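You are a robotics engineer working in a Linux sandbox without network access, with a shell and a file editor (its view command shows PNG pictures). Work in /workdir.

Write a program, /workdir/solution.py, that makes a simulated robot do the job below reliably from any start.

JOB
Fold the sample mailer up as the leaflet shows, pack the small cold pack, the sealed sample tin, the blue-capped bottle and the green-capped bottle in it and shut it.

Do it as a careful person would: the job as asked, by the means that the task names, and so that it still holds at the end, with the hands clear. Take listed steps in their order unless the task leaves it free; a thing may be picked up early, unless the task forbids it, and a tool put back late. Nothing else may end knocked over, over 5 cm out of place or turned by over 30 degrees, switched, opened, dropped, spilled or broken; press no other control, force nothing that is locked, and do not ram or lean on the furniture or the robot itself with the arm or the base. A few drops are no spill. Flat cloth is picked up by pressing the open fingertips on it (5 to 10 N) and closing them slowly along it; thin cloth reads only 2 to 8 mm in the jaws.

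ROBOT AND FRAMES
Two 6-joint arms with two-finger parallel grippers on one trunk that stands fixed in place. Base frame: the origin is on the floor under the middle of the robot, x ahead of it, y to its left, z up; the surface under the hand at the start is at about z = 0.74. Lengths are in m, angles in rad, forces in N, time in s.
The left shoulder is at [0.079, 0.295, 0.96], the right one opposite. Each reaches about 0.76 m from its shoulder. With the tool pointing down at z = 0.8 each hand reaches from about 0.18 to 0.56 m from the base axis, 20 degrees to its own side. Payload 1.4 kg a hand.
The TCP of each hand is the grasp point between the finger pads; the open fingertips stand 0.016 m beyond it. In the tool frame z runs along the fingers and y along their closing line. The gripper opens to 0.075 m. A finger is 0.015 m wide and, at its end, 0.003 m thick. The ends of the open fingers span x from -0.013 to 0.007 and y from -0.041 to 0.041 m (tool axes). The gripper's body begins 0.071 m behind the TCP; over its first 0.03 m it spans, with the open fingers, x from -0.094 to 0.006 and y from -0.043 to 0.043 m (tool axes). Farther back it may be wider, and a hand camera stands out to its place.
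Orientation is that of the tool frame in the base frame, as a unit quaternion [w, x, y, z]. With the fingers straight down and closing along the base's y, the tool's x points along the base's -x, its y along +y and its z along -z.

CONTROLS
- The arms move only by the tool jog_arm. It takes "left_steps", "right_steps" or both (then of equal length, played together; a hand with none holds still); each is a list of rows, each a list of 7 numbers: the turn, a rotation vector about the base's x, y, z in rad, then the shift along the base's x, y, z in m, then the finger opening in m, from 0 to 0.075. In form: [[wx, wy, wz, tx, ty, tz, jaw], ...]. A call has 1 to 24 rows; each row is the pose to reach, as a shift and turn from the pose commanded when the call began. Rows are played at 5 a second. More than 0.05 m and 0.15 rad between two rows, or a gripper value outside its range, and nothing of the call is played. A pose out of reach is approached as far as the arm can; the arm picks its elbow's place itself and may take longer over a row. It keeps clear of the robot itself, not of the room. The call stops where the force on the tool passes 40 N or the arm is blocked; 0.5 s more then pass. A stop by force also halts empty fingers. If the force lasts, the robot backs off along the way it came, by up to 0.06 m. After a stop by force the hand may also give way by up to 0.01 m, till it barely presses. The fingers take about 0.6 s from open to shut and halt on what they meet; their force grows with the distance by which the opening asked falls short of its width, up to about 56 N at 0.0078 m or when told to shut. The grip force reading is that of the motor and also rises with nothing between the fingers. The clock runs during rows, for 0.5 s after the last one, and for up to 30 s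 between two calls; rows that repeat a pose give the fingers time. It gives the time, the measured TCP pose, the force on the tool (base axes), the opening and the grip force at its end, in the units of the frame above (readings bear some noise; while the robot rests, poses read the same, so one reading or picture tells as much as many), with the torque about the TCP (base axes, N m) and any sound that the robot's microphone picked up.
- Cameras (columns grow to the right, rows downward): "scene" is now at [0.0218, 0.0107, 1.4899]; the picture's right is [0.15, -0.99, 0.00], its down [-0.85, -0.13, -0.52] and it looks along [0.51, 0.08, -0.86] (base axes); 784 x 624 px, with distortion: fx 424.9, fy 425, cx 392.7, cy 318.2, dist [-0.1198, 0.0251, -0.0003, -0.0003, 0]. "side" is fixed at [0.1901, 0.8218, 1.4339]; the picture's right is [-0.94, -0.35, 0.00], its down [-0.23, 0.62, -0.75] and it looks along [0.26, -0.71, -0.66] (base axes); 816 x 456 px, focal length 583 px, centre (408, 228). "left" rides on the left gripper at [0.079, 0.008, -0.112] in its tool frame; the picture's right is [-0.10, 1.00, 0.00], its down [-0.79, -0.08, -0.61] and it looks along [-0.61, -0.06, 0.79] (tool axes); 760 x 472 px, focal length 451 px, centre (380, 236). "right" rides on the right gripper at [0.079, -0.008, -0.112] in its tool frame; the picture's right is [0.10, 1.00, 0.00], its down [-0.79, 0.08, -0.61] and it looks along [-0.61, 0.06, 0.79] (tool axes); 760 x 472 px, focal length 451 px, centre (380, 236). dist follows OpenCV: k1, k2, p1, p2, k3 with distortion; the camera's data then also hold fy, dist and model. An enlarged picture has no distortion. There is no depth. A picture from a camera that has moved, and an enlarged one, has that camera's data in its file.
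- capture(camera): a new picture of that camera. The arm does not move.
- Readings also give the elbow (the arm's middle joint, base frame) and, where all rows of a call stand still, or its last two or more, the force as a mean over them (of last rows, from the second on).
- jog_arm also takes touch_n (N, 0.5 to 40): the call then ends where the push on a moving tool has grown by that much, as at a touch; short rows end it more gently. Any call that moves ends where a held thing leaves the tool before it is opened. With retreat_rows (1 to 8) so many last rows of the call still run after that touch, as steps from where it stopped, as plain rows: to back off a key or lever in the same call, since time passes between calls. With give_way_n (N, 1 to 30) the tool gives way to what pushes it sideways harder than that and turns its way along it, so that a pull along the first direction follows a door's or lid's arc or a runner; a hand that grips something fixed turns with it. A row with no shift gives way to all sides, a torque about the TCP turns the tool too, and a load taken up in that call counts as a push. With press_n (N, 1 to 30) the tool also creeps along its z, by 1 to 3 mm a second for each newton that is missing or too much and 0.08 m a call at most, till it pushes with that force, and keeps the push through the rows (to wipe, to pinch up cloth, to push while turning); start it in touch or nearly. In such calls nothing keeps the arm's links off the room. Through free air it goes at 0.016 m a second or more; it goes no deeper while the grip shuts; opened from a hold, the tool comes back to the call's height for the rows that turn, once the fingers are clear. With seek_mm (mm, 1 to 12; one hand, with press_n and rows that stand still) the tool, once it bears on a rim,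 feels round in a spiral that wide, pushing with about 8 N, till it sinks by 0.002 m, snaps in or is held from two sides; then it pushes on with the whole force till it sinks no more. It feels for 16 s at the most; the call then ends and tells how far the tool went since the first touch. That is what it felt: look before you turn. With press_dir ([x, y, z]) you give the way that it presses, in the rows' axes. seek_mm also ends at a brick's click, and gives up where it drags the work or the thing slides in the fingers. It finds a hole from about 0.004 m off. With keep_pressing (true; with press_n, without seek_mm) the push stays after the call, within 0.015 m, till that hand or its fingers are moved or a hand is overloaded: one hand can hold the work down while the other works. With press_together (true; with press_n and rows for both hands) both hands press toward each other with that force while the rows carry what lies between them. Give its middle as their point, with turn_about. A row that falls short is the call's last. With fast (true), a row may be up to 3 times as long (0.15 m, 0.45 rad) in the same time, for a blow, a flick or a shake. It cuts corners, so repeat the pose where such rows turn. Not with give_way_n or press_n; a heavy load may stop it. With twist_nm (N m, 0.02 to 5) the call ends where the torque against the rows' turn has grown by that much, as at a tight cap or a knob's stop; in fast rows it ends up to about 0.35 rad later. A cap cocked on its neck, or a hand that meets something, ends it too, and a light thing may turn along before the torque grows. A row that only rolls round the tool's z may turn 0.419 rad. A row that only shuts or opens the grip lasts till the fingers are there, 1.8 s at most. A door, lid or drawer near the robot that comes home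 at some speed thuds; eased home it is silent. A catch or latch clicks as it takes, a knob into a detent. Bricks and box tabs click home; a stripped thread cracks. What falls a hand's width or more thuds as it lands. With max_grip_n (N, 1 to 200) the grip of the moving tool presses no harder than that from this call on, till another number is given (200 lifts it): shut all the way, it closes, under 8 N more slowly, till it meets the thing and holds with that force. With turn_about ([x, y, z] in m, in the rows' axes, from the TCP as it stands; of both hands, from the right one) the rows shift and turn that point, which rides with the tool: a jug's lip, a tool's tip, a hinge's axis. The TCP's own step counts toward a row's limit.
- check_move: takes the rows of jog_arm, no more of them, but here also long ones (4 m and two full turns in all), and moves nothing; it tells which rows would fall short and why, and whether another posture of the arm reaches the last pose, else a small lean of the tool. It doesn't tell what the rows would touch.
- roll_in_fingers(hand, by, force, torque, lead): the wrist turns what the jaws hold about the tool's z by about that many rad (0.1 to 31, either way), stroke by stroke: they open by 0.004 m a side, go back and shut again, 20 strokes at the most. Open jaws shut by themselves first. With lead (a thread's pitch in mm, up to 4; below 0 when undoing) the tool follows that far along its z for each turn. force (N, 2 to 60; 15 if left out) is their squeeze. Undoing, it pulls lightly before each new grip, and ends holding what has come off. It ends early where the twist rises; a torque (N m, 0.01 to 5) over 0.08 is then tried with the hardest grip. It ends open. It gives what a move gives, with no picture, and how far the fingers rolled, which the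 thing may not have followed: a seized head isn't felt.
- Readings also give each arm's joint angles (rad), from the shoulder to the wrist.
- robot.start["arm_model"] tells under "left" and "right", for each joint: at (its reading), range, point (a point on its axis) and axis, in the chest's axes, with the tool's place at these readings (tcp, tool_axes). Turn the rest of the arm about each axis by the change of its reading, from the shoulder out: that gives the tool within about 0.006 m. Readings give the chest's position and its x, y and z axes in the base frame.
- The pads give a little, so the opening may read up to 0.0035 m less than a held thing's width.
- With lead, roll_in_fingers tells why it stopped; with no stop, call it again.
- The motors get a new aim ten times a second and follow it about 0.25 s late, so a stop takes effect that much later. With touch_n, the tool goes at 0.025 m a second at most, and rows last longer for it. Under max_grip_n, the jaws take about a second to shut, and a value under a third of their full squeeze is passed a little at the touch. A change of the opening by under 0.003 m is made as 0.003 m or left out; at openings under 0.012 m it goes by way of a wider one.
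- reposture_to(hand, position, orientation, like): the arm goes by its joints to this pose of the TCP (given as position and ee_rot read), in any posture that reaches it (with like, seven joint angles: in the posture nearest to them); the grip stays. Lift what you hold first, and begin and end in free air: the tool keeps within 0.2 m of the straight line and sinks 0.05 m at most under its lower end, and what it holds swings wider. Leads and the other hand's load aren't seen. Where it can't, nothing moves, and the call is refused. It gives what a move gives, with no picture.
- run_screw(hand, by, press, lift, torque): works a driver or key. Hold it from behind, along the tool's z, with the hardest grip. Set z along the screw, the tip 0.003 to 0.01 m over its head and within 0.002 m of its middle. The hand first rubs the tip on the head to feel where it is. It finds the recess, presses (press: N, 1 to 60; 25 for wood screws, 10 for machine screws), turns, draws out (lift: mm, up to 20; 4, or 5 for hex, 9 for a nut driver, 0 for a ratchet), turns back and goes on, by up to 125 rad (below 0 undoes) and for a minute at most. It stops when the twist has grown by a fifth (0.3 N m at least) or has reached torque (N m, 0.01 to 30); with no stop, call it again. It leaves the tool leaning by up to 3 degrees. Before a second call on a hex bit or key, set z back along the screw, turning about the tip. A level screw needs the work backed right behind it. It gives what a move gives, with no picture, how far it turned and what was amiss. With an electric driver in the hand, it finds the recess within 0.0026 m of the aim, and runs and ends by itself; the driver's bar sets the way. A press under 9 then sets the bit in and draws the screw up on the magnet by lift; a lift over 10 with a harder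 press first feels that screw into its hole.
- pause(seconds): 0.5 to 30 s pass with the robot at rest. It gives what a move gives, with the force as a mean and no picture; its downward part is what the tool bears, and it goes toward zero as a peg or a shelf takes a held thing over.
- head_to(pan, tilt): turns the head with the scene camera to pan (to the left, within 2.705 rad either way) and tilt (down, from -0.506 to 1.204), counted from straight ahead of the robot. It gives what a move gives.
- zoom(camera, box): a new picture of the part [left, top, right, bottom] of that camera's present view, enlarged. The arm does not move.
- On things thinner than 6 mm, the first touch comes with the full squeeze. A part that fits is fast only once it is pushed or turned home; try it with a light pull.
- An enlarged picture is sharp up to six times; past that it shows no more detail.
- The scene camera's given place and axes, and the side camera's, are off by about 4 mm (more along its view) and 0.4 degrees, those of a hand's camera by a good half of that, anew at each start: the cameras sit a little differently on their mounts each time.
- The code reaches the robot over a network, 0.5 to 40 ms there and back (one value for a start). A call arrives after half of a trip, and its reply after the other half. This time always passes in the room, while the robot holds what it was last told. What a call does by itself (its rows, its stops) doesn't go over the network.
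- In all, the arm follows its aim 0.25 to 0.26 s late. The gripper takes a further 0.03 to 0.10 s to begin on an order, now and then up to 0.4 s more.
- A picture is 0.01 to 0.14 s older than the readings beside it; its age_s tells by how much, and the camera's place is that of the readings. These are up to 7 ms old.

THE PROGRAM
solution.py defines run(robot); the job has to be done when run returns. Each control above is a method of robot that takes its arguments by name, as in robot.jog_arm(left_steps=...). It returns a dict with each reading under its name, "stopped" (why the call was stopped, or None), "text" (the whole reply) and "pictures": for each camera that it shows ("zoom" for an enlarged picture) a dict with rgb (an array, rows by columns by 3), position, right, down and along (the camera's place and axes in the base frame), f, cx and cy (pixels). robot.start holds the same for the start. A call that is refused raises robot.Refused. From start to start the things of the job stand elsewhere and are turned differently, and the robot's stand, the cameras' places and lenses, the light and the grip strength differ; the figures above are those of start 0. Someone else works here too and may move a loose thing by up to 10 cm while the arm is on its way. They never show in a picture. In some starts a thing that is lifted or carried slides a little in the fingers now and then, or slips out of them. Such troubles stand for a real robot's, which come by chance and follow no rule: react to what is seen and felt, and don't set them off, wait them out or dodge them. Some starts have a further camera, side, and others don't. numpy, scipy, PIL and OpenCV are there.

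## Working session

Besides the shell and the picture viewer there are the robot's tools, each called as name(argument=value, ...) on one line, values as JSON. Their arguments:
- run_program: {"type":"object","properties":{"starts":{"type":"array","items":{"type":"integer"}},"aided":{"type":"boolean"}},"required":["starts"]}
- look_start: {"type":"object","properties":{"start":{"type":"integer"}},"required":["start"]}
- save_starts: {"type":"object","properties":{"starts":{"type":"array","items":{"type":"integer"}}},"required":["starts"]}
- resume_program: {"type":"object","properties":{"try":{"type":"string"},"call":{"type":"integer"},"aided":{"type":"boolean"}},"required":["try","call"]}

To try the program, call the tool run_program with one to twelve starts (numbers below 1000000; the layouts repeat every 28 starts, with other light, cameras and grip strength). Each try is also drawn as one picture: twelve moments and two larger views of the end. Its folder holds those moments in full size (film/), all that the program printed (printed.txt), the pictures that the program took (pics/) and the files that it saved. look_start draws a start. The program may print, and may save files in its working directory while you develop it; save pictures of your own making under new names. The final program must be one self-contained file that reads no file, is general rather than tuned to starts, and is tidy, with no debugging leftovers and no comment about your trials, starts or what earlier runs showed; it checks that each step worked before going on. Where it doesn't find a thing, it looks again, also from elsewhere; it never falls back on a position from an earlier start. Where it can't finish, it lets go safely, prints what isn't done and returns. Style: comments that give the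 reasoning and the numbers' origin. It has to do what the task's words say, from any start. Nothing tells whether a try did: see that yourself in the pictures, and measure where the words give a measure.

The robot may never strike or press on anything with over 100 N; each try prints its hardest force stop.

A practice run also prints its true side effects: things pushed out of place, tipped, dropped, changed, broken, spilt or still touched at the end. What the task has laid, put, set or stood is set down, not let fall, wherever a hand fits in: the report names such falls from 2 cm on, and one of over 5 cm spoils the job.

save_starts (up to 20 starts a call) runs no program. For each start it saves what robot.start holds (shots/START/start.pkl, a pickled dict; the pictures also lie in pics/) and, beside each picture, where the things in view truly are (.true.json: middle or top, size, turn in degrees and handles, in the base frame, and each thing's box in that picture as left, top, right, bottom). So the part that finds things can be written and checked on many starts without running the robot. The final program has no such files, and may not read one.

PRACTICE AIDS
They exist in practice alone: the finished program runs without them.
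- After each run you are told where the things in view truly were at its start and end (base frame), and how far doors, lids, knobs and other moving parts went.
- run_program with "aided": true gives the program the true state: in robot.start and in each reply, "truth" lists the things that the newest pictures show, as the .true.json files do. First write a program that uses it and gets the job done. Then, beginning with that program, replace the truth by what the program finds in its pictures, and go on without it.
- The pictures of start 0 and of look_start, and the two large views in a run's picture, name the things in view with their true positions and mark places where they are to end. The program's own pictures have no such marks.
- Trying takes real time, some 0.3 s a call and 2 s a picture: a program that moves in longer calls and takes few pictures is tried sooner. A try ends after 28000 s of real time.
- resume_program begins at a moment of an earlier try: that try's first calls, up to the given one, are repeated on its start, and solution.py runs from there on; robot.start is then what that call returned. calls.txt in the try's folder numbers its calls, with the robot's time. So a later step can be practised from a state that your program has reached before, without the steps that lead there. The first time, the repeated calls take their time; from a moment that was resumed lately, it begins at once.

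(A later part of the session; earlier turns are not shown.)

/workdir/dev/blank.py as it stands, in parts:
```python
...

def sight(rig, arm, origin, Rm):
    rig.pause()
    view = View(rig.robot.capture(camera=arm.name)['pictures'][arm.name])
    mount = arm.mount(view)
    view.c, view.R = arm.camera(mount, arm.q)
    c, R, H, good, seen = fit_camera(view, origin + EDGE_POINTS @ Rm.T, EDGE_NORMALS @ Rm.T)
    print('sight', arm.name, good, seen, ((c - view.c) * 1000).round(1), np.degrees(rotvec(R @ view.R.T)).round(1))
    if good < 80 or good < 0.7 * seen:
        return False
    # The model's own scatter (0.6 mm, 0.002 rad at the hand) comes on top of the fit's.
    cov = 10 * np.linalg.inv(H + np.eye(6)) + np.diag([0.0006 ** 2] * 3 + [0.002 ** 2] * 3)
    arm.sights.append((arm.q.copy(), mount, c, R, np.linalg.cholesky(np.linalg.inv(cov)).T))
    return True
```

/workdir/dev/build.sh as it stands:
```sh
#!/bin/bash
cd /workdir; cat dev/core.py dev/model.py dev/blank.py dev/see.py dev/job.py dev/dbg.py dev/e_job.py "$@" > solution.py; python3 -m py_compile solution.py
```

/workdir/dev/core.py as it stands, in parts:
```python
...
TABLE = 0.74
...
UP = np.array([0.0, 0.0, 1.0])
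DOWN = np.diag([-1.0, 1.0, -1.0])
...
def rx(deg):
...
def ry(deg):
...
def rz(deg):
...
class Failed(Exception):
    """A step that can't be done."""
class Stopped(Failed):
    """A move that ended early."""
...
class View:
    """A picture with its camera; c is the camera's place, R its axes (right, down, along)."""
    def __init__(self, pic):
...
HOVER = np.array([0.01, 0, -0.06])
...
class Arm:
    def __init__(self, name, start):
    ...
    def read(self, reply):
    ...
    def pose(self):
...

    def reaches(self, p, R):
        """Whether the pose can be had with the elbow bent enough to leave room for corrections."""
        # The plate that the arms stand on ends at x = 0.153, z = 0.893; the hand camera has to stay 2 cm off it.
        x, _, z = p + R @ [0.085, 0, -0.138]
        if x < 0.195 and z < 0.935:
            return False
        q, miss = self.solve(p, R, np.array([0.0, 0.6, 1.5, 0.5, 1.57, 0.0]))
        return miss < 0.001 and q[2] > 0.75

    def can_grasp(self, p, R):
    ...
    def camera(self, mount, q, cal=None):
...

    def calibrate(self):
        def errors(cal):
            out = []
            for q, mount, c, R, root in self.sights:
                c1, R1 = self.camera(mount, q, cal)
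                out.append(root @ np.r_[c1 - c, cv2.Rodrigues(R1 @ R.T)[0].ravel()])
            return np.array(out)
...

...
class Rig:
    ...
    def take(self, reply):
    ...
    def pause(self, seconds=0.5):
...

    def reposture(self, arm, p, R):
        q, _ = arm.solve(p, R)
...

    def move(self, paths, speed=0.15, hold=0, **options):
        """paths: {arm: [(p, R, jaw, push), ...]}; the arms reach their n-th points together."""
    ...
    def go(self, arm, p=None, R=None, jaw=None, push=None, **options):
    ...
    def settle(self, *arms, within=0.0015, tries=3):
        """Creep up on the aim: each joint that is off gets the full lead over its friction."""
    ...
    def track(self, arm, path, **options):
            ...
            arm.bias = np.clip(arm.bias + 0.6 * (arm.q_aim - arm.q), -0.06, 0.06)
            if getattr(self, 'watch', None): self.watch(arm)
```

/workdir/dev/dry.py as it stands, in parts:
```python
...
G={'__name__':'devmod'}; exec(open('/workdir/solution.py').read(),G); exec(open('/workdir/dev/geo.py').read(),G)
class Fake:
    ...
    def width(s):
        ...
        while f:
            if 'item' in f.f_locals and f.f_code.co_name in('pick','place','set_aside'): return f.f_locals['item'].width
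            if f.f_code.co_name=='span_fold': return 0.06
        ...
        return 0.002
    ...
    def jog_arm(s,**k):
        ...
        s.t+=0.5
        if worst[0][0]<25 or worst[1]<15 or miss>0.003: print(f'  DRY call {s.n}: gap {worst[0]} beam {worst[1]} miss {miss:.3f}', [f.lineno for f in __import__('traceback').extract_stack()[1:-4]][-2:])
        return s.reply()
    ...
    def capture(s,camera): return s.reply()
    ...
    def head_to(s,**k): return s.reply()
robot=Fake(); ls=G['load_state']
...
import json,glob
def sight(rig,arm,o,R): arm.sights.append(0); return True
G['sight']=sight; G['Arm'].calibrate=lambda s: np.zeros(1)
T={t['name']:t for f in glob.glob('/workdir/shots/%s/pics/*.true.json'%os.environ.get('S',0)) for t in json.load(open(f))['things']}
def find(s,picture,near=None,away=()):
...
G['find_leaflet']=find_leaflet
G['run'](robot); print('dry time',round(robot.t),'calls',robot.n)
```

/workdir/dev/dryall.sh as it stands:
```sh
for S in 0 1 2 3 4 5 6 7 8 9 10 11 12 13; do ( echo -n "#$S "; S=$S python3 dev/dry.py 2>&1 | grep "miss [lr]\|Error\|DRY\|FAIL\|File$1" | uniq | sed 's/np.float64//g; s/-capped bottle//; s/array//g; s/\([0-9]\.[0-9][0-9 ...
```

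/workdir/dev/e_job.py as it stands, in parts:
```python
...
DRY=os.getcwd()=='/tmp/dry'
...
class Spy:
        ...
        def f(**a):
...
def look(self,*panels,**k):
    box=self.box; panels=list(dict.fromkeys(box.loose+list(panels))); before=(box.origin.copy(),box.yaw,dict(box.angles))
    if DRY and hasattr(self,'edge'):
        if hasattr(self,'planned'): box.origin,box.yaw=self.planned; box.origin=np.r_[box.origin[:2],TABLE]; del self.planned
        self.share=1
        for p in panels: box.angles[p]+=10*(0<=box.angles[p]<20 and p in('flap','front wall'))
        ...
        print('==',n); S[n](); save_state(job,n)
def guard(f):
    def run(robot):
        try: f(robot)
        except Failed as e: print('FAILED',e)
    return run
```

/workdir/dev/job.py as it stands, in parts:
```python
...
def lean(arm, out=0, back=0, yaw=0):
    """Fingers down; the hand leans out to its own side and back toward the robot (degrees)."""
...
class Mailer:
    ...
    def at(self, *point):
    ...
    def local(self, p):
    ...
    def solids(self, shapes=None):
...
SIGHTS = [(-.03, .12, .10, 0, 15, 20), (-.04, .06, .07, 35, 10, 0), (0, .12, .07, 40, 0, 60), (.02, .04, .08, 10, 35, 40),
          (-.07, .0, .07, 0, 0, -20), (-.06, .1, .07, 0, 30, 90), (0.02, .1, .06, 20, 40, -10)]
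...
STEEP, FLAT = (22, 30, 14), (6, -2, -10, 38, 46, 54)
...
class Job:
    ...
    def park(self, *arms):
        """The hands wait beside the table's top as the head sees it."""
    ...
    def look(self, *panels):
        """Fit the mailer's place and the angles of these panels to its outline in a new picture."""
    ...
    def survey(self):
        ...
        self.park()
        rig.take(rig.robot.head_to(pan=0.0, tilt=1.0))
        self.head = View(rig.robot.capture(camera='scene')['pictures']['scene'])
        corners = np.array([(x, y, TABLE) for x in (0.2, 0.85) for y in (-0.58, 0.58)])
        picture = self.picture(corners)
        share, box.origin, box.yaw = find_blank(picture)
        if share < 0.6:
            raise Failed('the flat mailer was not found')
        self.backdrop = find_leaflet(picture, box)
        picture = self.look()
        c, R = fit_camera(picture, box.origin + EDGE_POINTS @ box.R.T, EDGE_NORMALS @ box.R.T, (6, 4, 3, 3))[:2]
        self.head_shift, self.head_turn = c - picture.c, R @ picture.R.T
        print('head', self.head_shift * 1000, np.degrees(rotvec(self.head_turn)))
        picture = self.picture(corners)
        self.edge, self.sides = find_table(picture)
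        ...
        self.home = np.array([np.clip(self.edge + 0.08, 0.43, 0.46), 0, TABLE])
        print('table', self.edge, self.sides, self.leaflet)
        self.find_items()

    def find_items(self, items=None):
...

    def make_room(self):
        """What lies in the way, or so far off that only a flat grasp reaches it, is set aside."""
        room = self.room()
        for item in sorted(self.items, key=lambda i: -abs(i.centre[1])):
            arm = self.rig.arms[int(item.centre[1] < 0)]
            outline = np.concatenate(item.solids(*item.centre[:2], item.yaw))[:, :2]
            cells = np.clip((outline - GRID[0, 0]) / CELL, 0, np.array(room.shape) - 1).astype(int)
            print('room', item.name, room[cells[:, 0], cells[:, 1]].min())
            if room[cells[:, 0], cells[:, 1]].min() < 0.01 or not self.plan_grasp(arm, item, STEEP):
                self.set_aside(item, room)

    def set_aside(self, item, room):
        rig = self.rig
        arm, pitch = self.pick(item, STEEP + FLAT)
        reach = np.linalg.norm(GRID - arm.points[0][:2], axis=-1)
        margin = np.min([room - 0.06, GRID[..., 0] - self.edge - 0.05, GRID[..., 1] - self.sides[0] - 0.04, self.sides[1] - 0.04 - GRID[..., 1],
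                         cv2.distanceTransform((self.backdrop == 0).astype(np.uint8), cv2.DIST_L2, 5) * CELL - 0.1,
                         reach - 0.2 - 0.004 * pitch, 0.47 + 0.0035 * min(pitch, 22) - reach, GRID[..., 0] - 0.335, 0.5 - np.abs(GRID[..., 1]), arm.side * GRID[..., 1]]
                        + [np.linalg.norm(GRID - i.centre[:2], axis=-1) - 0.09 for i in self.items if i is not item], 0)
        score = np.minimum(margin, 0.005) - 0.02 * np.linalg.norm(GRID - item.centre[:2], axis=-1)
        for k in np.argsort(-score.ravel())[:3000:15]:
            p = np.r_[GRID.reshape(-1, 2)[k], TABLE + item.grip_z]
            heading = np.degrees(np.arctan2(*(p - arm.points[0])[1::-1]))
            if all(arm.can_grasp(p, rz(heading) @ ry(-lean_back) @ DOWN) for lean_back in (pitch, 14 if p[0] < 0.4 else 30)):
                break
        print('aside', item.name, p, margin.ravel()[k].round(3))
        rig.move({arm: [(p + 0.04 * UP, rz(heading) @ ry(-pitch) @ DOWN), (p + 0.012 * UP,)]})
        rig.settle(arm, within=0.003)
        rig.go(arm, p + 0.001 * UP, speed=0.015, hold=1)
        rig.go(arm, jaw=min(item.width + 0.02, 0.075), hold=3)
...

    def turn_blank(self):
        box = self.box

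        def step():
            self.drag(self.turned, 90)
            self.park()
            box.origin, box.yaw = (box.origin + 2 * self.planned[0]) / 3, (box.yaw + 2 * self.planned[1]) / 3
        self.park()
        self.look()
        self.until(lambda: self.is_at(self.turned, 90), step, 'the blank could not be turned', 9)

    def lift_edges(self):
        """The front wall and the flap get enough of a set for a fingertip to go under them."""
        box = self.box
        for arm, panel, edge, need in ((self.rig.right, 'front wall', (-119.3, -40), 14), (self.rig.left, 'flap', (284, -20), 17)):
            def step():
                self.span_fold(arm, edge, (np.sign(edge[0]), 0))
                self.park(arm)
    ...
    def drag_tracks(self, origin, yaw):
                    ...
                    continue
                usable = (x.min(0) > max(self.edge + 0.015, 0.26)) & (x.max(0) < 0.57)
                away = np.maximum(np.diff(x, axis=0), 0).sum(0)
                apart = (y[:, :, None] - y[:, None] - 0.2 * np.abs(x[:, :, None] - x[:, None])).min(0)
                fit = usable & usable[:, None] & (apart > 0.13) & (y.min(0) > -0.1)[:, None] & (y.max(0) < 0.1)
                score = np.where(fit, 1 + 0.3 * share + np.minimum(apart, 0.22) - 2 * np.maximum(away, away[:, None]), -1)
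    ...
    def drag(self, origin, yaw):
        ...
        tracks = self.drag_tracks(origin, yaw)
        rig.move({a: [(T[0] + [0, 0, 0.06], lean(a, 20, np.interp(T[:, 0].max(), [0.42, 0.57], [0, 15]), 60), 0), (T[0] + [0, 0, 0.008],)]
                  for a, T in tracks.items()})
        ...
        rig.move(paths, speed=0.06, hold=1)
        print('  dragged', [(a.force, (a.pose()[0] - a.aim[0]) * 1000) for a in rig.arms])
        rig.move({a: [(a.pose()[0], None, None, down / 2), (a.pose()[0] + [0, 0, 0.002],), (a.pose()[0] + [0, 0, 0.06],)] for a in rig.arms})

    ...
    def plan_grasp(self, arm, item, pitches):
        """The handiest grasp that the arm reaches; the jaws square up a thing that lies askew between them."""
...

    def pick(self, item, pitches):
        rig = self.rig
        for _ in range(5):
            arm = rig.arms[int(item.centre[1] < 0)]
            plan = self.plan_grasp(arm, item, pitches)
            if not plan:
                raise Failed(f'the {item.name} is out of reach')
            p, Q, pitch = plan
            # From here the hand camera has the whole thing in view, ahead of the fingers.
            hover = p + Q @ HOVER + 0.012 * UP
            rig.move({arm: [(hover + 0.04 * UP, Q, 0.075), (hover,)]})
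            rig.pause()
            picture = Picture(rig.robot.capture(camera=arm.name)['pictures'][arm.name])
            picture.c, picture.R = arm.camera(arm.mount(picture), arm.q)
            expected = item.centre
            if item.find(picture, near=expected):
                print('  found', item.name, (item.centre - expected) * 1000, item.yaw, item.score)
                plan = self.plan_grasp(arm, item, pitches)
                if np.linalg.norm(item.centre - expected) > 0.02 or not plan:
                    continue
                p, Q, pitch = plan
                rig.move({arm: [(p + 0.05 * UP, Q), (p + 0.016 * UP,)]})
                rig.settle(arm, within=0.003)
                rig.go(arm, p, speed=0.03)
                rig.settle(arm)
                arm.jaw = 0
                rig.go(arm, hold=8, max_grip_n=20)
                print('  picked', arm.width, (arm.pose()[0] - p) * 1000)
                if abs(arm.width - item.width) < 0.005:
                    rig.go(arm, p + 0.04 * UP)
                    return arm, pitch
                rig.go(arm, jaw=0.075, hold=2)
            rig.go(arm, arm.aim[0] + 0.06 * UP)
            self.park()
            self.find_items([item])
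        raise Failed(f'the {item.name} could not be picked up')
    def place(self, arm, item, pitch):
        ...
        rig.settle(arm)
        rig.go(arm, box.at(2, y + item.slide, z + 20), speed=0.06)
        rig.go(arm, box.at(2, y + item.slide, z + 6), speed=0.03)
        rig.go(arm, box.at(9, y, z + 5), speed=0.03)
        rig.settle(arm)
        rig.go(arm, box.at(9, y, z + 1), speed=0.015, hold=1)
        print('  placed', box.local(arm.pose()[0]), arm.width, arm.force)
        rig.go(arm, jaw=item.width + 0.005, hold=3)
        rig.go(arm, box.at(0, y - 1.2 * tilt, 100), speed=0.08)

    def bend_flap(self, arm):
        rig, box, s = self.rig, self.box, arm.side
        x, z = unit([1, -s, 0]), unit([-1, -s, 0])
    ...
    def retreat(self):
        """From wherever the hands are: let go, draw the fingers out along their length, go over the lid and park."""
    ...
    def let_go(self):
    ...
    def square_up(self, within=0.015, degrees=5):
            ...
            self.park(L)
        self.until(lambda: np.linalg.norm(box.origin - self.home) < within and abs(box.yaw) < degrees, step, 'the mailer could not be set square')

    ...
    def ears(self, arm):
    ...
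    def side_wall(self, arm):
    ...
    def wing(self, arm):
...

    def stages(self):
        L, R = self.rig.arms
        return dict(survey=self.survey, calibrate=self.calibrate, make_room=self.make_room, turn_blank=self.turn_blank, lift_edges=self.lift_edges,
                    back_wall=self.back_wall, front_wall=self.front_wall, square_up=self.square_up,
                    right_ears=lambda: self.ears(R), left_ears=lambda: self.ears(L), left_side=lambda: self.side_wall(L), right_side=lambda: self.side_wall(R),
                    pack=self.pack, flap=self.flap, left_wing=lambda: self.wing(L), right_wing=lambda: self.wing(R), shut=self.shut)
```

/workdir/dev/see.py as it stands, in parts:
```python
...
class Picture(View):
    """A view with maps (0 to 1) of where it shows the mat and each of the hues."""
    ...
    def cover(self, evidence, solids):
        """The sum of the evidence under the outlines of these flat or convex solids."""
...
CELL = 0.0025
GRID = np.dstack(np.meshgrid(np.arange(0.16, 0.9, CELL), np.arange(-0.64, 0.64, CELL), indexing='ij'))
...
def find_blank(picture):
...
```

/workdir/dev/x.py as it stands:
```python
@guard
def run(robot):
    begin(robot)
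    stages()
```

```bash
cd /workdir; cp dev/job.py dev/job_068.py; cat > /tmp/p.py <<'E'
import re
s=open('/workdir/dev/job.py').read()
def rep(a,b,n=1):
    global s
    assert s.count(a)>=1,(a,s.count(a))
    assert n is None or s.count(a)==n,(a,s.count(a))
    s=s.replace(a,b)
def func(name,new):
    global s
    m=re.search(r'    def %s\(.*?(?=\n    def |\n    # ---|\Z)'%name,s,re.S); assert m,name
    s=s[:m.start()]+new.strip('\n')+'\n'+s[m.end():] if new else s[:m.start()]+s[m.end()+1:]
rep("""                usable = (x.min(0) > max(self.edge + 0.015, 0.26)) & (x.max(0) < 0.57)
""","""                usable = [(x.min(0) > max(self.edge + 0.015, 0.26)) & (a.distance(track).max(0) < 0.58) & ((a.side * y).min(0) > -0.1) for a in self.rig.arms]
""")
rep("fit = usable & usable[:, None] & (apart > 0.13) & (y.min(0) > -0.1)[:, None] & (y.max(0) < 0.1)","fit = usable[0][:, None] & usable[1] & (apart > 0.13)")
rep("np.interp(T[:, 0].max(), [0.42, 0.57], [0, 15])","np.interp(a.distance(T).max(), [0.45, 0.61], [0, 32])")
rep("""        print('  dragged', [(a.force, (a.pose()[0] - a.aim[0]) * 1000) for a in rig.arms])
""","""        print('  dragged', [(a.force, (a.pose()[0] - tracks[a][-1]) * 1000) for a in rig.arms])
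        # Friction holds the soft arms back by up to 3 cm; they are aimed that much farther.
        lag = {a: (T[-1] - a.pose()[0]) * [1, 1, 0] for a, T in tracks.items()}
        if max(np.linalg.norm(d) for d in lag.values()) > 0.006:
            rig.move({a: [(a.aim[0] + d, None, None, a.push)] for a, d in lag.items()}, speed=0.06, hold=1)
            print('  dragged', [(a.force, (a.pose()[0] - tracks[a][-1]) * 1000) for a in rig.arms])
""")
func('is_at','')
func('turn_blank','''
    def turn_blank(self):
        box = self.box

        def step():
            self.drag(self.turned, 90)
            self.park()
            box.origin, box.yaw = (box.origin + 2 * self.planned[0]) / 3, (box.yaw + 2 * self.planned[1]) / 3
        self.look()
        for within, degrees, tries in ((0.02, 5, 6), (0.03, 10, 4)):
            if self.repeat(lambda: self.lies_at(self.turned, 90, within, degrees), step, tries):
                return
        raise Failed('the blank could not be turned')

    def lies_at(self, origin, yaw, within, degrees):
        return np.linalg.norm(self.box.origin - origin) < within and abs(self.box.yaw - yaw) < degrees
''')
rep("np.linalg.norm(box.origin - self.home) < within and abs(box.yaw) < degrees","self.lies_at(self.home, 0, within, degrees)")
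func('until','''
    def repeat(self, done, step, tries=3, panels=()):
        """Repeat a step, with a look after each go, until the picture shows that it is done."""
        for _ in range(tries):
            if done():
                return True
            try:
                step()
            except Stopped:
                print('RETREAT')
                self.retreat()
            self.look(*panels)
        return done()

    def until(self, done, step, complaint, tries=3, panels=()):
        if not self.repeat(done, step, tries, panels):
            raise Failed(complaint)
''')
rep("""        rig.take(rig.robot.head_to(pan=0.0, tilt=1.0))
        self.head = View(rig.robot.capture(camera='scene')['pictures']['scene'])
        corners = np.array([(x, y, TABLE) for x in (0.2, 0.85) for y in (-0.58, 0.58)])
        picture = self.picture(corners)
        share, box.origin, box.yaw = find_blank(picture)
        if share < 0.6:
            raise Failed('the flat mailer was not found')
""","""        corners = np.array([(x, y, TABLE) for x in (0.2, 0.85) for y in (-0.58, 0.58)])
        for pan, tilt in ((0.0, 1.0), (0.3, 1.1), (-0.3, 0.9)):
            rig.take(rig.robot.head_to(pan=pan, tilt=tilt))
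            self.head = View(rig.robot.capture(camera='scene')['pictures']['scene'])
            picture = self.picture(corners)
            share, box.origin, box.yaw = find_blank(picture)
            if share > 0.6:
                break
        else:
            raise Failed('the flat mailer was not found')
""")
rep("""        print('table', self.edge, self.sides, self.leaflet)
        self.find_items()
""","""        print('table', self.edge, self.sides, self.leaflet)
""")
func('find_items','''
    def hand_picture(self, arm):
        # A picture lags the readings, so the hand rests first.
        self.rig.pause()
        picture = Picture(self.rig.robot.capture(camera=arm.name)['pictures'][arm.name])
        picture.c, picture.R = arm.camera(arm.mount(picture), arm.q)
        return picture

    def views(self):
        """Pictures of the table: from the head, then from the hands for what an arm or the lid may hide."""
        yield self.picture(np.array([(x, y, TABLE) for x in (self.edge, 0.8) for y in self.sides]))
        for y, back in ((0.45, -25), (0.3, 0)):
            for arm in self.rig.arms:
                self.rig.go(arm, [0.3, y * arm.side, 0.98], lean(arm, 0, back))
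                picture = self.hand_picture(arm)
                self.park(arm)
                yield picture

    def find_items(self, items):
        for picture in self.views():
            items = [item for item in items[::-1]
                     if not item.find(picture, away=[i.centre for i in self.items if i is not item and i.centre is not None])]
            if not items:
                return
        raise Failed(f'the {items[0].name} was not found')
''')
func('calibrate','''
    def calibrate(self, arm):
        """The hand camera looks at the flat blank from several sides, which tells where the hand truly is."""
        rig, box, s = self.rig, self.box, arm.side
        seen_at = [box.origin, box.yaw]

        def step():
            seen_at[:] = box.origin, box.yaw
            arm.sights, arm.cal = [], 0 * arm.cal
            x, y, _ = box.at(60, 0, 0)
            middle = np.array([np.clip(x - 0.06, 0.34, 0.44), 0.5 * y, TABLE])
            for x, y, z, out, back, yaw in SIGHTS:
                rig.go(arm, middle + [x, y * s, z], rx(-s * out) @ ry(-back) @ rz(-s * yaw) @ DOWN, 0, speed=0.2)
                if sight(self.hand_picture(arm), arm, box.origin, box.R):
                    print(arm.calibrate().round(1))
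            self.park(arm)
        # The sights only count if nobody has moved the blank meanwhile.
        self.until(lambda: len(arm.sights) >= 4 and self.lies_at(*seen_at, 0.004, 1.5), step, f'the {arm.name} hand camera does not see the blank')
''')
func('make_room','''
    def make_room(self):
        """What lies in the way, or so far off that only a flat grasp reaches it, is set aside."""
        awkward, moved = [], {}

        def done():
            self.find_items(self.items)
            room = self.room()
            awkward.clear()
            for item in sorted(self.items, key=lambda i: -abs(i.centre[1])):
                outline = np.concatenate(item.solids(*item.centre[:2], item.yaw))[:, :2]
                cells = np.clip((outline - GRID[0, 0]) / CELL, 0, np.array(room.shape) - 1).astype(int)
                clear = room[cells[:, 0], cells[:, 1]].min() > 0.01 and self.plan_grasp(self.hand_for(item), item, STEEP)
                if not clear and np.linalg.norm(item.centre - moved.get(item, 0)) > 0.025:
                    awkward.append(item)
            return not awkward

        def step():
            item = awkward[0]
            arm, pitch = self.pick(item, STEEP + FLAT)
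            p, Q = self.free_place(arm, item, pitch)
            self.set_down(arm, item, p, Q)
            moved[item] = item.centre
            self.park(arm)
        self.until(done, step, 'there is no room to fold the mailer', 10)

    def hand_for(self, item):
        return self.rig.arms[int(item.centre[1] < 0)]
''')
func('set_aside','''
    def free_place(self, arm, item, pitch):
        """The nearest place for the held thing that is out of the way and easy to take it from again."""
        reach = arm.distance(GRID)
        margin = np.min([self.room() - 0.06, GRID[..., 0] - self.edge - 0.05, GRID[..., 1] - self.sides[0] - 0.04, self.sides[1] - 0.04 - GRID[..., 1],
                         cv2.distanceTransform((self.backdrop == 0).astype(np.uint8), cv2.DIST_L2, 5) * CELL - 0.1,
                         reach - 0.2 - 0.004 * pitch, 0.47 + 0.0035 * min(pitch, 22) - reach, GRID[..., 0] - 0.335, 0.5 - np.abs(GRID[..., 1]), arm.side * GRID[..., 1]]
                        + [np.linalg.norm(GRID - i.centre[:2], axis=-1) - 0.09 for i in self.items if i is not item], 0)
        score = np.minimum(margin, 0.005) - 0.02 * np.linalg.norm(GRID - item.centre[:2], axis=-1)
        for k in np.argsort(-score.ravel())[:3000:15]:
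            p = np.r_[GRID.reshape(-1, 2)[k], TABLE + item.grip_z]
            heading = np.degrees(np.arctan2(*(p - arm.points[0])[1::-1]))
            if all(arm.can_grasp(p, rz(heading) @ ry(-lean_back) @ DOWN) for lean_back in (pitch, 14 if p[0] < 0.4 else 30)):
                break
        print('aside', item.name, p, margin.ravel()[k].round(3))
        return p, rz(heading) @ ry(-pitch) @ DOWN

    def set_down(self, arm, item, p, Q):
        rig = self.rig
        rig.move({arm: [(p + 0.04 * UP, Q), (p + 0.012 * UP,)]})
        rig.settle(arm, within=0.003)
        rig.go(arm, p + 0.001 * UP, speed=0.015, hold=1)
        rig.go(arm, jaw=min(item.width + 0.02, 0.075), hold=3)
        rig.go(arm, p + 0.07 * UP)
        item.centre = p - item.grip_z * UP
''')
func('pick','''
    def pick(self, item, pitches):
        """Take the thing up; the hand camera has the last word on where it is."""
        rig, arm = self.rig, self.hand_for(item)
        for _ in range(4):
            plan = self.plan_grasp(arm, item, pitches)
            if not plan:
                raise Failed(f'the {item.name} is out of reach')
            p, Q, pitch = plan
            # From here the hand camera has the whole thing in view, ahead of the fingers.
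            hover = p + Q @ HOVER + 0.012 * UP
            rig.move({arm: [(hover + 0.04 * UP, Q, 0.075), (hover,)]})
            expected = item.centre
            if not item.find(self.hand_picture(arm), near=expected):
                break
            print('  found', item.name, (item.centre - expected) * 1000, item.yaw, item.score)
            plan = self.plan_grasp(arm, item, pitches)
            if not plan:
                break
            if np.linalg.norm(item.centre - expected) > 0.02:
                continue
            p, Q, pitch = plan
            rig.move({arm: [(p + 0.05 * UP, Q), (p + 0.016 * UP,)]})
            rig.settle(arm, within=0.003)
            rig.go(arm, p, speed=0.03)
            rig.settle(arm)
            arm.jaw = 0
            rig.go(arm, hold=8, max_grip_n=20)
            print('  picked', arm.width, (arm.pose()[0] - p) * 1000)
            if not arm.holds(item):
                break
            rig.go(arm, p + 0.04 * UP)
            return arm, pitch
        raise Stopped(f'the {item.name} was missed')
''')
rep("""        rig.go(arm, box.at(2, y + item.slide, z + 20), speed=0.06)
""","""        rig.go(arm, box.at(2, y + item.slide, z + 20), speed=0.06)
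        print('  lowered', box.local(arm.pose()[0]), box.local(arm.aim[0]), arm.width, arm.force)
        if (arm.pose()[0] - arm.aim[0])[2] > 0.01:
            raise Stopped(f'the {item.name} is caught on something')
""")
rep("""        rig.go(arm, box.at(0, y - 1.2 * tilt, 100), speed=0.08)
""","""        rig.go(arm, box.at(0, y - 1.2 * tilt, 100), speed=0.08)
        rig.go(arm, box.at(-20, 200 * arm.side, 130))
        item.centre = box.at(9, y, 0)
""")
func('pack','''
    def is_packed(self, item):
        """Whether the head sees the thing's colour through the mailer's opening."""
        box = self.box
        opening = np.array([box.at(x, y, 66) for x in (-50, 50) for y in (-93, 93)])
        picture = self.picture(opening)
        hue, outline, heights = item.parts[-1]
        seen = picture.cover(picture.maps[hue] - 0.0, [opening])[0]
        whole = picture.cover(np.ones_like(picture.light), item.solids(*box.origin[:2], 0)[-1:])[0]
        print('  packed?', item.name, round(seen / whole, 2))
        return seen > 0.3 * whole

    def pack(self, item):
        rig, box = self.rig, self.box
        released = []

        def step():
            self.find_items([item])
            arm, pitch = self.pick(item, STEEP + FLAT)
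            source = arm.aim[0] - 0.04 * UP, arm.aim[1]
            if pitch not in STEEP:
                self.set_down(arm, item, *self.free_place(arm, item, pitch))
            else:
                try:
                    self.place(arm, item, pitch)
                except Stopped:
                    if not arm.holds(item):
                        raise
                    rig.move({arm: [(np.r_[arm.pose()[0][:2], TABLE + 0.12],), (box.at(-10, 200 * arm.side, 120),)]})
                    self.set_down(arm, item, *source)
            self.park(arm)
        self.let_go()
        self.until(lambda: self.is_packed(item), step, f'the {item.name} is not packed', 6)
''')
func('stages','''
    def stages(self):
        L, R = self.rig.arms
        return dict(survey=self.survey, cal_left=lambda: self.calibrate(L), cal_right=lambda: self.calibrate(R), make_room=self.make_room,
                    turn_blank=self.turn_blank, keep_room=self.make_room, lift_edges=self.lift_edges,
                    back_wall=self.back_wall, front_wall=self.front_wall, square_up=self.square_up,
                    right_ears=lambda: self.ears(R), left_ears=lambda: self.ears(L), left_side=lambda: self.side_wall(L), right_side=lambda: self.side_wall(R),
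                    **{'pack%d' % k: lambda item=item: self.pack(item) for k, item in enumerate(self.items)},
                    flap=self.flap, left_wing=lambda: self.wing(L), right_wing=lambda: self.wing(R), shut=self.shut)
''')
open('/workdir/dev/job.py','w').write(s)

s=open('/workdir/dev/core.py').read()
rep("""    def reaches(self""","""    def distance(self, points):
        \"\"\"How far points are from the shoulder's upright axis.\"\"\"
        return np.linalg.norm(points[..., :2] - self.points[0][:2], axis=-1)

    def holds(self, item):
        return abs(self.width - item.width) < 0.005

    def reaches(self""")
func('reposture','')
rep("""            if getattr(self, 'watch', None): self.watch(arm)
""","")
open('/workdir/dev/core.py','w').write(s)

s=open('/workdir/dev/blank.py').read()
rep("""def sight(rig, arm, origin, Rm):
    rig.pause()
    view = View(rig.robot.capture(camera=arm.name)['pictures'][arm.name])
    mount = arm.mount(view)
    view.c, view.R = arm.camera(mount, arm.q)
""","""def sight(view, arm, origin, Rm):
    mount = view.mount
""")
open('/workdir/dev/blank.py','w').write(s)
s=open('/workdir/dev/job.py').read()
rep("        picture.c, picture.R = arm.camera(arm.mount(picture), arm.q)\n","        picture.mount = arm.mount(picture)\n        picture.c, picture.R = arm.camera(picture.mount, arm.q)\n")
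open('/workdir/dev/job.py','w').write(s)

s=open('/workdir/dev/e_job.py').read()
rep("""def guard(f):
    def run(robot):
        try: f(robot)
        except Failed as e: print('FAILED',e)
    return run""","""import builtins, traceback
def print(*a,**k):
    if DRY: return builtins.print(*a,**k)
    with open('log.txt','a') as f: builtins.print(*a,**k,file=f)
def guard(f):
    def run(robot):
        try: f(robot); msg='DONE'
        except Failed as e: msg=f'FAILED {e}'
        except Exception: msg=traceback.format_exc()[-600:]
        print(msg); builtins.print(msg)
    return run""")
rep("    if DRY and hasattr(self,'edge'):\n","    if DRY and hasattr(self,'edge'):\n        self.nlook=getattr(self,'nlook',0)+1\n")
open('/workdir/dev/e_job.py','w').write(s)
s=open('/workdir/dev/dry.py').read()
rep("def sight(rig,arm,o,R)","def sight(view,arm,o,R)")
rep("f.f_code.co_name in('pick','place','set_aside')","f.f_code.co_name in('pick','place','set_down')")
rep("G['run'](robot)","G['Job'].is_packed=lambda s,i: np.linalg.norm(i.centre-s.box.origin)<0.1\nG['Picture'].__init__=(lambda f: lambda s,pic: f(s,pic) if not hasattr(G.get('job'),'edge') else G['View'].__init__(s,pic))(G['Picture'].__init__)\nG['run'](robot)")
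open('/workdir/dev/dry.py','w').write(s)
E
python3 /tmp/p.py && dev/build.sh dev/x.py && time dev/dryall.sh
```

```text
bash: dev/dryall.sh: Permission denied

real	0m0.001s
user	0m0.001s
sys	0m0.000s
```

```bash
cd /workdir; chmod +x dev/dryall.sh; time dev/dryall.sh 2>&1 | cut -c1-600
```

```text
#0  DRY call 478: gap (13, 'body', 'tip') beam 182 miss 0.000 [1606, 1404]; DRY call 479: gap (15, 'body', 'tip') beam 182 miss 0.000 [1405, 328]; DRY call 480: gap (12, 'body', 'tip') beam 182 miss 0.000 [1405, 328]; DRY call 481: gap (14, 'body', 'tip') beam 182 miss 0.000 [1405, 328]; DRY call 482: gap (16, 'body', 'tip') beam 165 miss 0.000 [1407, 333];
#1  DRY call 198: gap (24, 'body', 'tip') beam 59 miss 0.000 [1438, 1106]; DRY call 537: gap (13, 'body', 'tip') beam 182 miss 0.000 [1606, 1404]; DRY call 538: gap (15, 'body', 'tip') beam 182 miss 0.000 [1405, 328]; DRY call 539: gap (12, 'body', 'tip') beam 182 miss 0.000 [1405, 328]; DRY call 540: gap (14, 'body', 'tip') beam 182 miss 0.000 [1405, 328]; DRY call 541: gap (16, 'body', 'tip') beam 165 miss 0.000 [1407, 333];
#2  DRY call 168: gap (24, 'body', 'tip') beam 59 miss 0.000 [1438, 1106]; DRY call 507: gap (13, 'body', 'tip') beam 182 miss 0.000 [1606, 1404]; DRY call 508: gap (15, 'body', 'tip') beam 182 miss 0.000 [1405, 328]; DRY call 509: gap (12, 'body', 'tip') beam 182 miss 0.000 [1405, 328]; DRY call 510: gap (14, 'body', 'tip') beam 182 miss 0.000 [1405, 328]; DRY call 511: gap (16, 'body', 'tip') beam 165 miss 0.000 [1407, 333];
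#3  DRY call 517: gap (13, 'body', 'tip') beam 182 miss 0.000 [1606, 1404]; DRY call 518: gap (15, 'body', 'tip') beam 182 miss 0.000 [1405, 328]; DRY call 519: gap (12, 'body', 'tip') beam 182 miss 0.000 [1405, 328]; DRY call 520: gap (14, 'body', 'tip') beam 182 miss 0.000 [1405, 328]; DRY call 521: gap (16, 'body', 'tip') beam 165 miss 0.000 [1407, 333];
#4  DRY call 544: gap (13, 'body', 'tip') beam 182 miss 0.000 [1606, 1404]; DRY call 545: gap (15, 'body', 'tip') beam 182 miss 0.000 [1405, 328]; DRY call 546: gap (12, 'body', 'tip') beam 182 miss 0.000 [1405, 328]; DRY call 547: gap (14, 'body', 'tip') beam 182 miss 0.000 [1405, 328]; DRY call 548: gap (16, 'body', 'tip') beam 165 miss 0.000 [1407, 333];
#5  DRY call 498: gap (13, 'body', 'tip') beam 182 miss 0.000 [1606, 1404]; DRY call 499: gap (15, 'body', 'tip') beam 182 miss 0.000 [1405, 328]; DRY call 500: gap (12, 'body', 'tip') beam 182 miss 0.000 [1405, 328]; DRY call 501: gap (14, 'body', 'tip') beam 182 miss 0.000 [1405, 328]; DRY call 502: gap (16, 'body', 'tip') beam 165 miss 0.000 [1407, 333];
#6  DRY call 526: gap (13, 'body', 'tip') beam 182 miss 0.000 [1606, 1404]; DRY call 527: gap (15, 'body', 'tip') beam 182 miss 0.000 [1405, 328]; DRY call 528: gap (12, 'body', 'tip') beam 182 miss 0.000 [1405, 328]; DRY call 529: gap (14, 'body', 'tip') beam 182 miss 0.000 [1405, 328]; DRY call 530: gap (16, 'body', 'tip') beam 165 miss 0.000 [1407, 333];
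#7  DRY call 497: gap (13, 'body', 'tip') beam 182 miss 0.000 [1606, 1404]; DRY call 498: gap (15, 'body', 'tip') beam 182 miss 0.000 [1405, 328]; DRY call 499: gap (12, 'body', 'tip') beam 182 miss 0.000 [1405, 328]; DRY call 500: gap (14, 'body', 'tip') beam 182 miss 0.000 [1405, 328]; DRY call 501: gap (16, 'body', 'tip') beam 165 miss 0.000 [1407, 333];
#8  span 0.06 miss right 0.042 [0.65 1.6 0.09 1.48 2.21 0.47]; miss right 0.028 [0.66 1.45 0.36 1.48 2.23 0.61]; miss right 0.046 [0.42 0.85 1.24 0.83 1.62 0.42]; span 0.06 miss right 0.042 [0.65 1.6 0.09 1.48 2.21 0.47]; miss right 0.028 [0.66 1.45 0.36 1.48 2.23 0.61]; miss right 0.046 [0.42 0.85 1.24 0.83 1.62 0.42]; DRY call 168: gap (21, 'body', 'tip') beam 107 miss 0.000 [1438, 1106]; DRY call 175: gap (19, 'body', 'tip') beam 107 miss 0.000 [1108, 1059]; DRY call 506: gap (22, 'body', 'tip') beam 196 miss 0.000 [1606, 1404]; DRY call 507: gap (10, 'body', 'tip') beam 212 miss 0.000 [160
#9  DRY call 527: gap (13, 'body', 'tip') beam 182 miss 0.000 [1606, 1404]; DRY call 528: gap (15, 'body', 'tip') beam 182 miss 0.000 [1405, 328]; DRY call 529: gap (12, 'body', 'tip') beam 182 miss 0.000 [1405, 328]; DRY call 530: gap (14, 'body', 'tip') beam 182 miss 0.000 [1405, 328]; DRY call 531: gap (16, 'body', 'tip') beam 165 miss 0.000 [1407, 333];
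#10  DRY call 517: gap (13, 'body', 'tip') beam 182 miss 0.000 [1606, 1404]; DRY call 518: gap (15, 'body', 'tip') beam 182 miss 0.000 [1405, 328]; DRY call 519: gap (12, 'body', 'tip') beam 182 miss 0.000 [1405, 328]; DRY call 520: gap (14, 'body', 'tip') beam 182 miss 0.000 [1405, 328]; DRY call 521: gap (16, 'body', 'tip') beam 165 miss 0.000 [1407, 333];
#11  DRY call 517: gap (13, 'body', 'tip') beam 182 miss 0.000 [1606, 1404]; DRY call 518: gap (15, 'body', 'tip') beam 182 miss 0.000 [1405, 328]; DRY call 519: gap (12, 'body', 'tip') beam 182 miss 0.000 [1405, 328]; DRY call 520: gap (14, 'body', 'tip') beam 182 miss 0.000 [1405, 328]; DRY call 521: gap (16, 'body', 'tip') beam 165 miss 0.000 [1407, 333];
#12  DRY call 535: gap (13, 'body', 'tip') beam 182 miss 0.000 [1606, 1404]; DRY call 536: gap (15, 'body', 'tip') beam 182 miss 0.000 [1405, 328]; DRY call 537: gap (12, 'body', 'tip') beam 182 miss 0.000 [1405, 328]; DRY call 538: gap (14, 'body', 'tip') beam 182 miss 0.000 [1405, 328]; DRY call 539: gap (16, 'body', 'tip') beam 165 miss 0.000 [1407, 333];
#13  DRY call 507: gap (13, 'body', 'tip') beam 182 miss 0.000 [1606, 1404]; DRY call 508: gap (15, 'body', 'tip') beam 182 miss 0.000 [1405, 328]; DRY call 509: gap (12, 'body', 'tip') beam 182 miss 0.000 [1405, 328]; DRY call 510: gap (14, 'body', 'tip') beam 182 miss 0.000 [1405, 328]; DRY call 511: gap (16, 'body', 'tip') beam 165 miss 0.000 [1407, 333];
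real	2m34.033s
user	4m49.765s
sys	0m1.683s
```

```bash
cd /workdir; python3 - <<'E'
s=open('dev/job.py').read()
a="""        for arm, panel, edge, need in ((self.rig.right, 'front wall', (-119.3, -40), 14), (self.rig.left, 'flap', (284, -20), 17)):"""
b="""        # The hands roll most freely at x = 0.41; the front wall's notch leaves no edge within 11 mm of the middle.
        far = box.origin[0] > 0.405
        for arm, panel, edge, need in ((self.rig.right, 'front wall', (-119.3, 30 if far else -40), 14), (self.rig.left, 'flap', (284, 20 if far else -20), 17)):"""
assert a in s; open('dev/job.py','w').write(s.replace(a,b))
E
sed -i 's/worst\[0\]\[0\]<25/worst[0][0]<9/' dev/dry.py; dev/build.sh dev/x.py; S=8 python3 dev/dry.py | grep "miss [lr]\|Error\|dry\|DRY\|FAIL\|File"
```

```text
dry time 1042 calls 520
```

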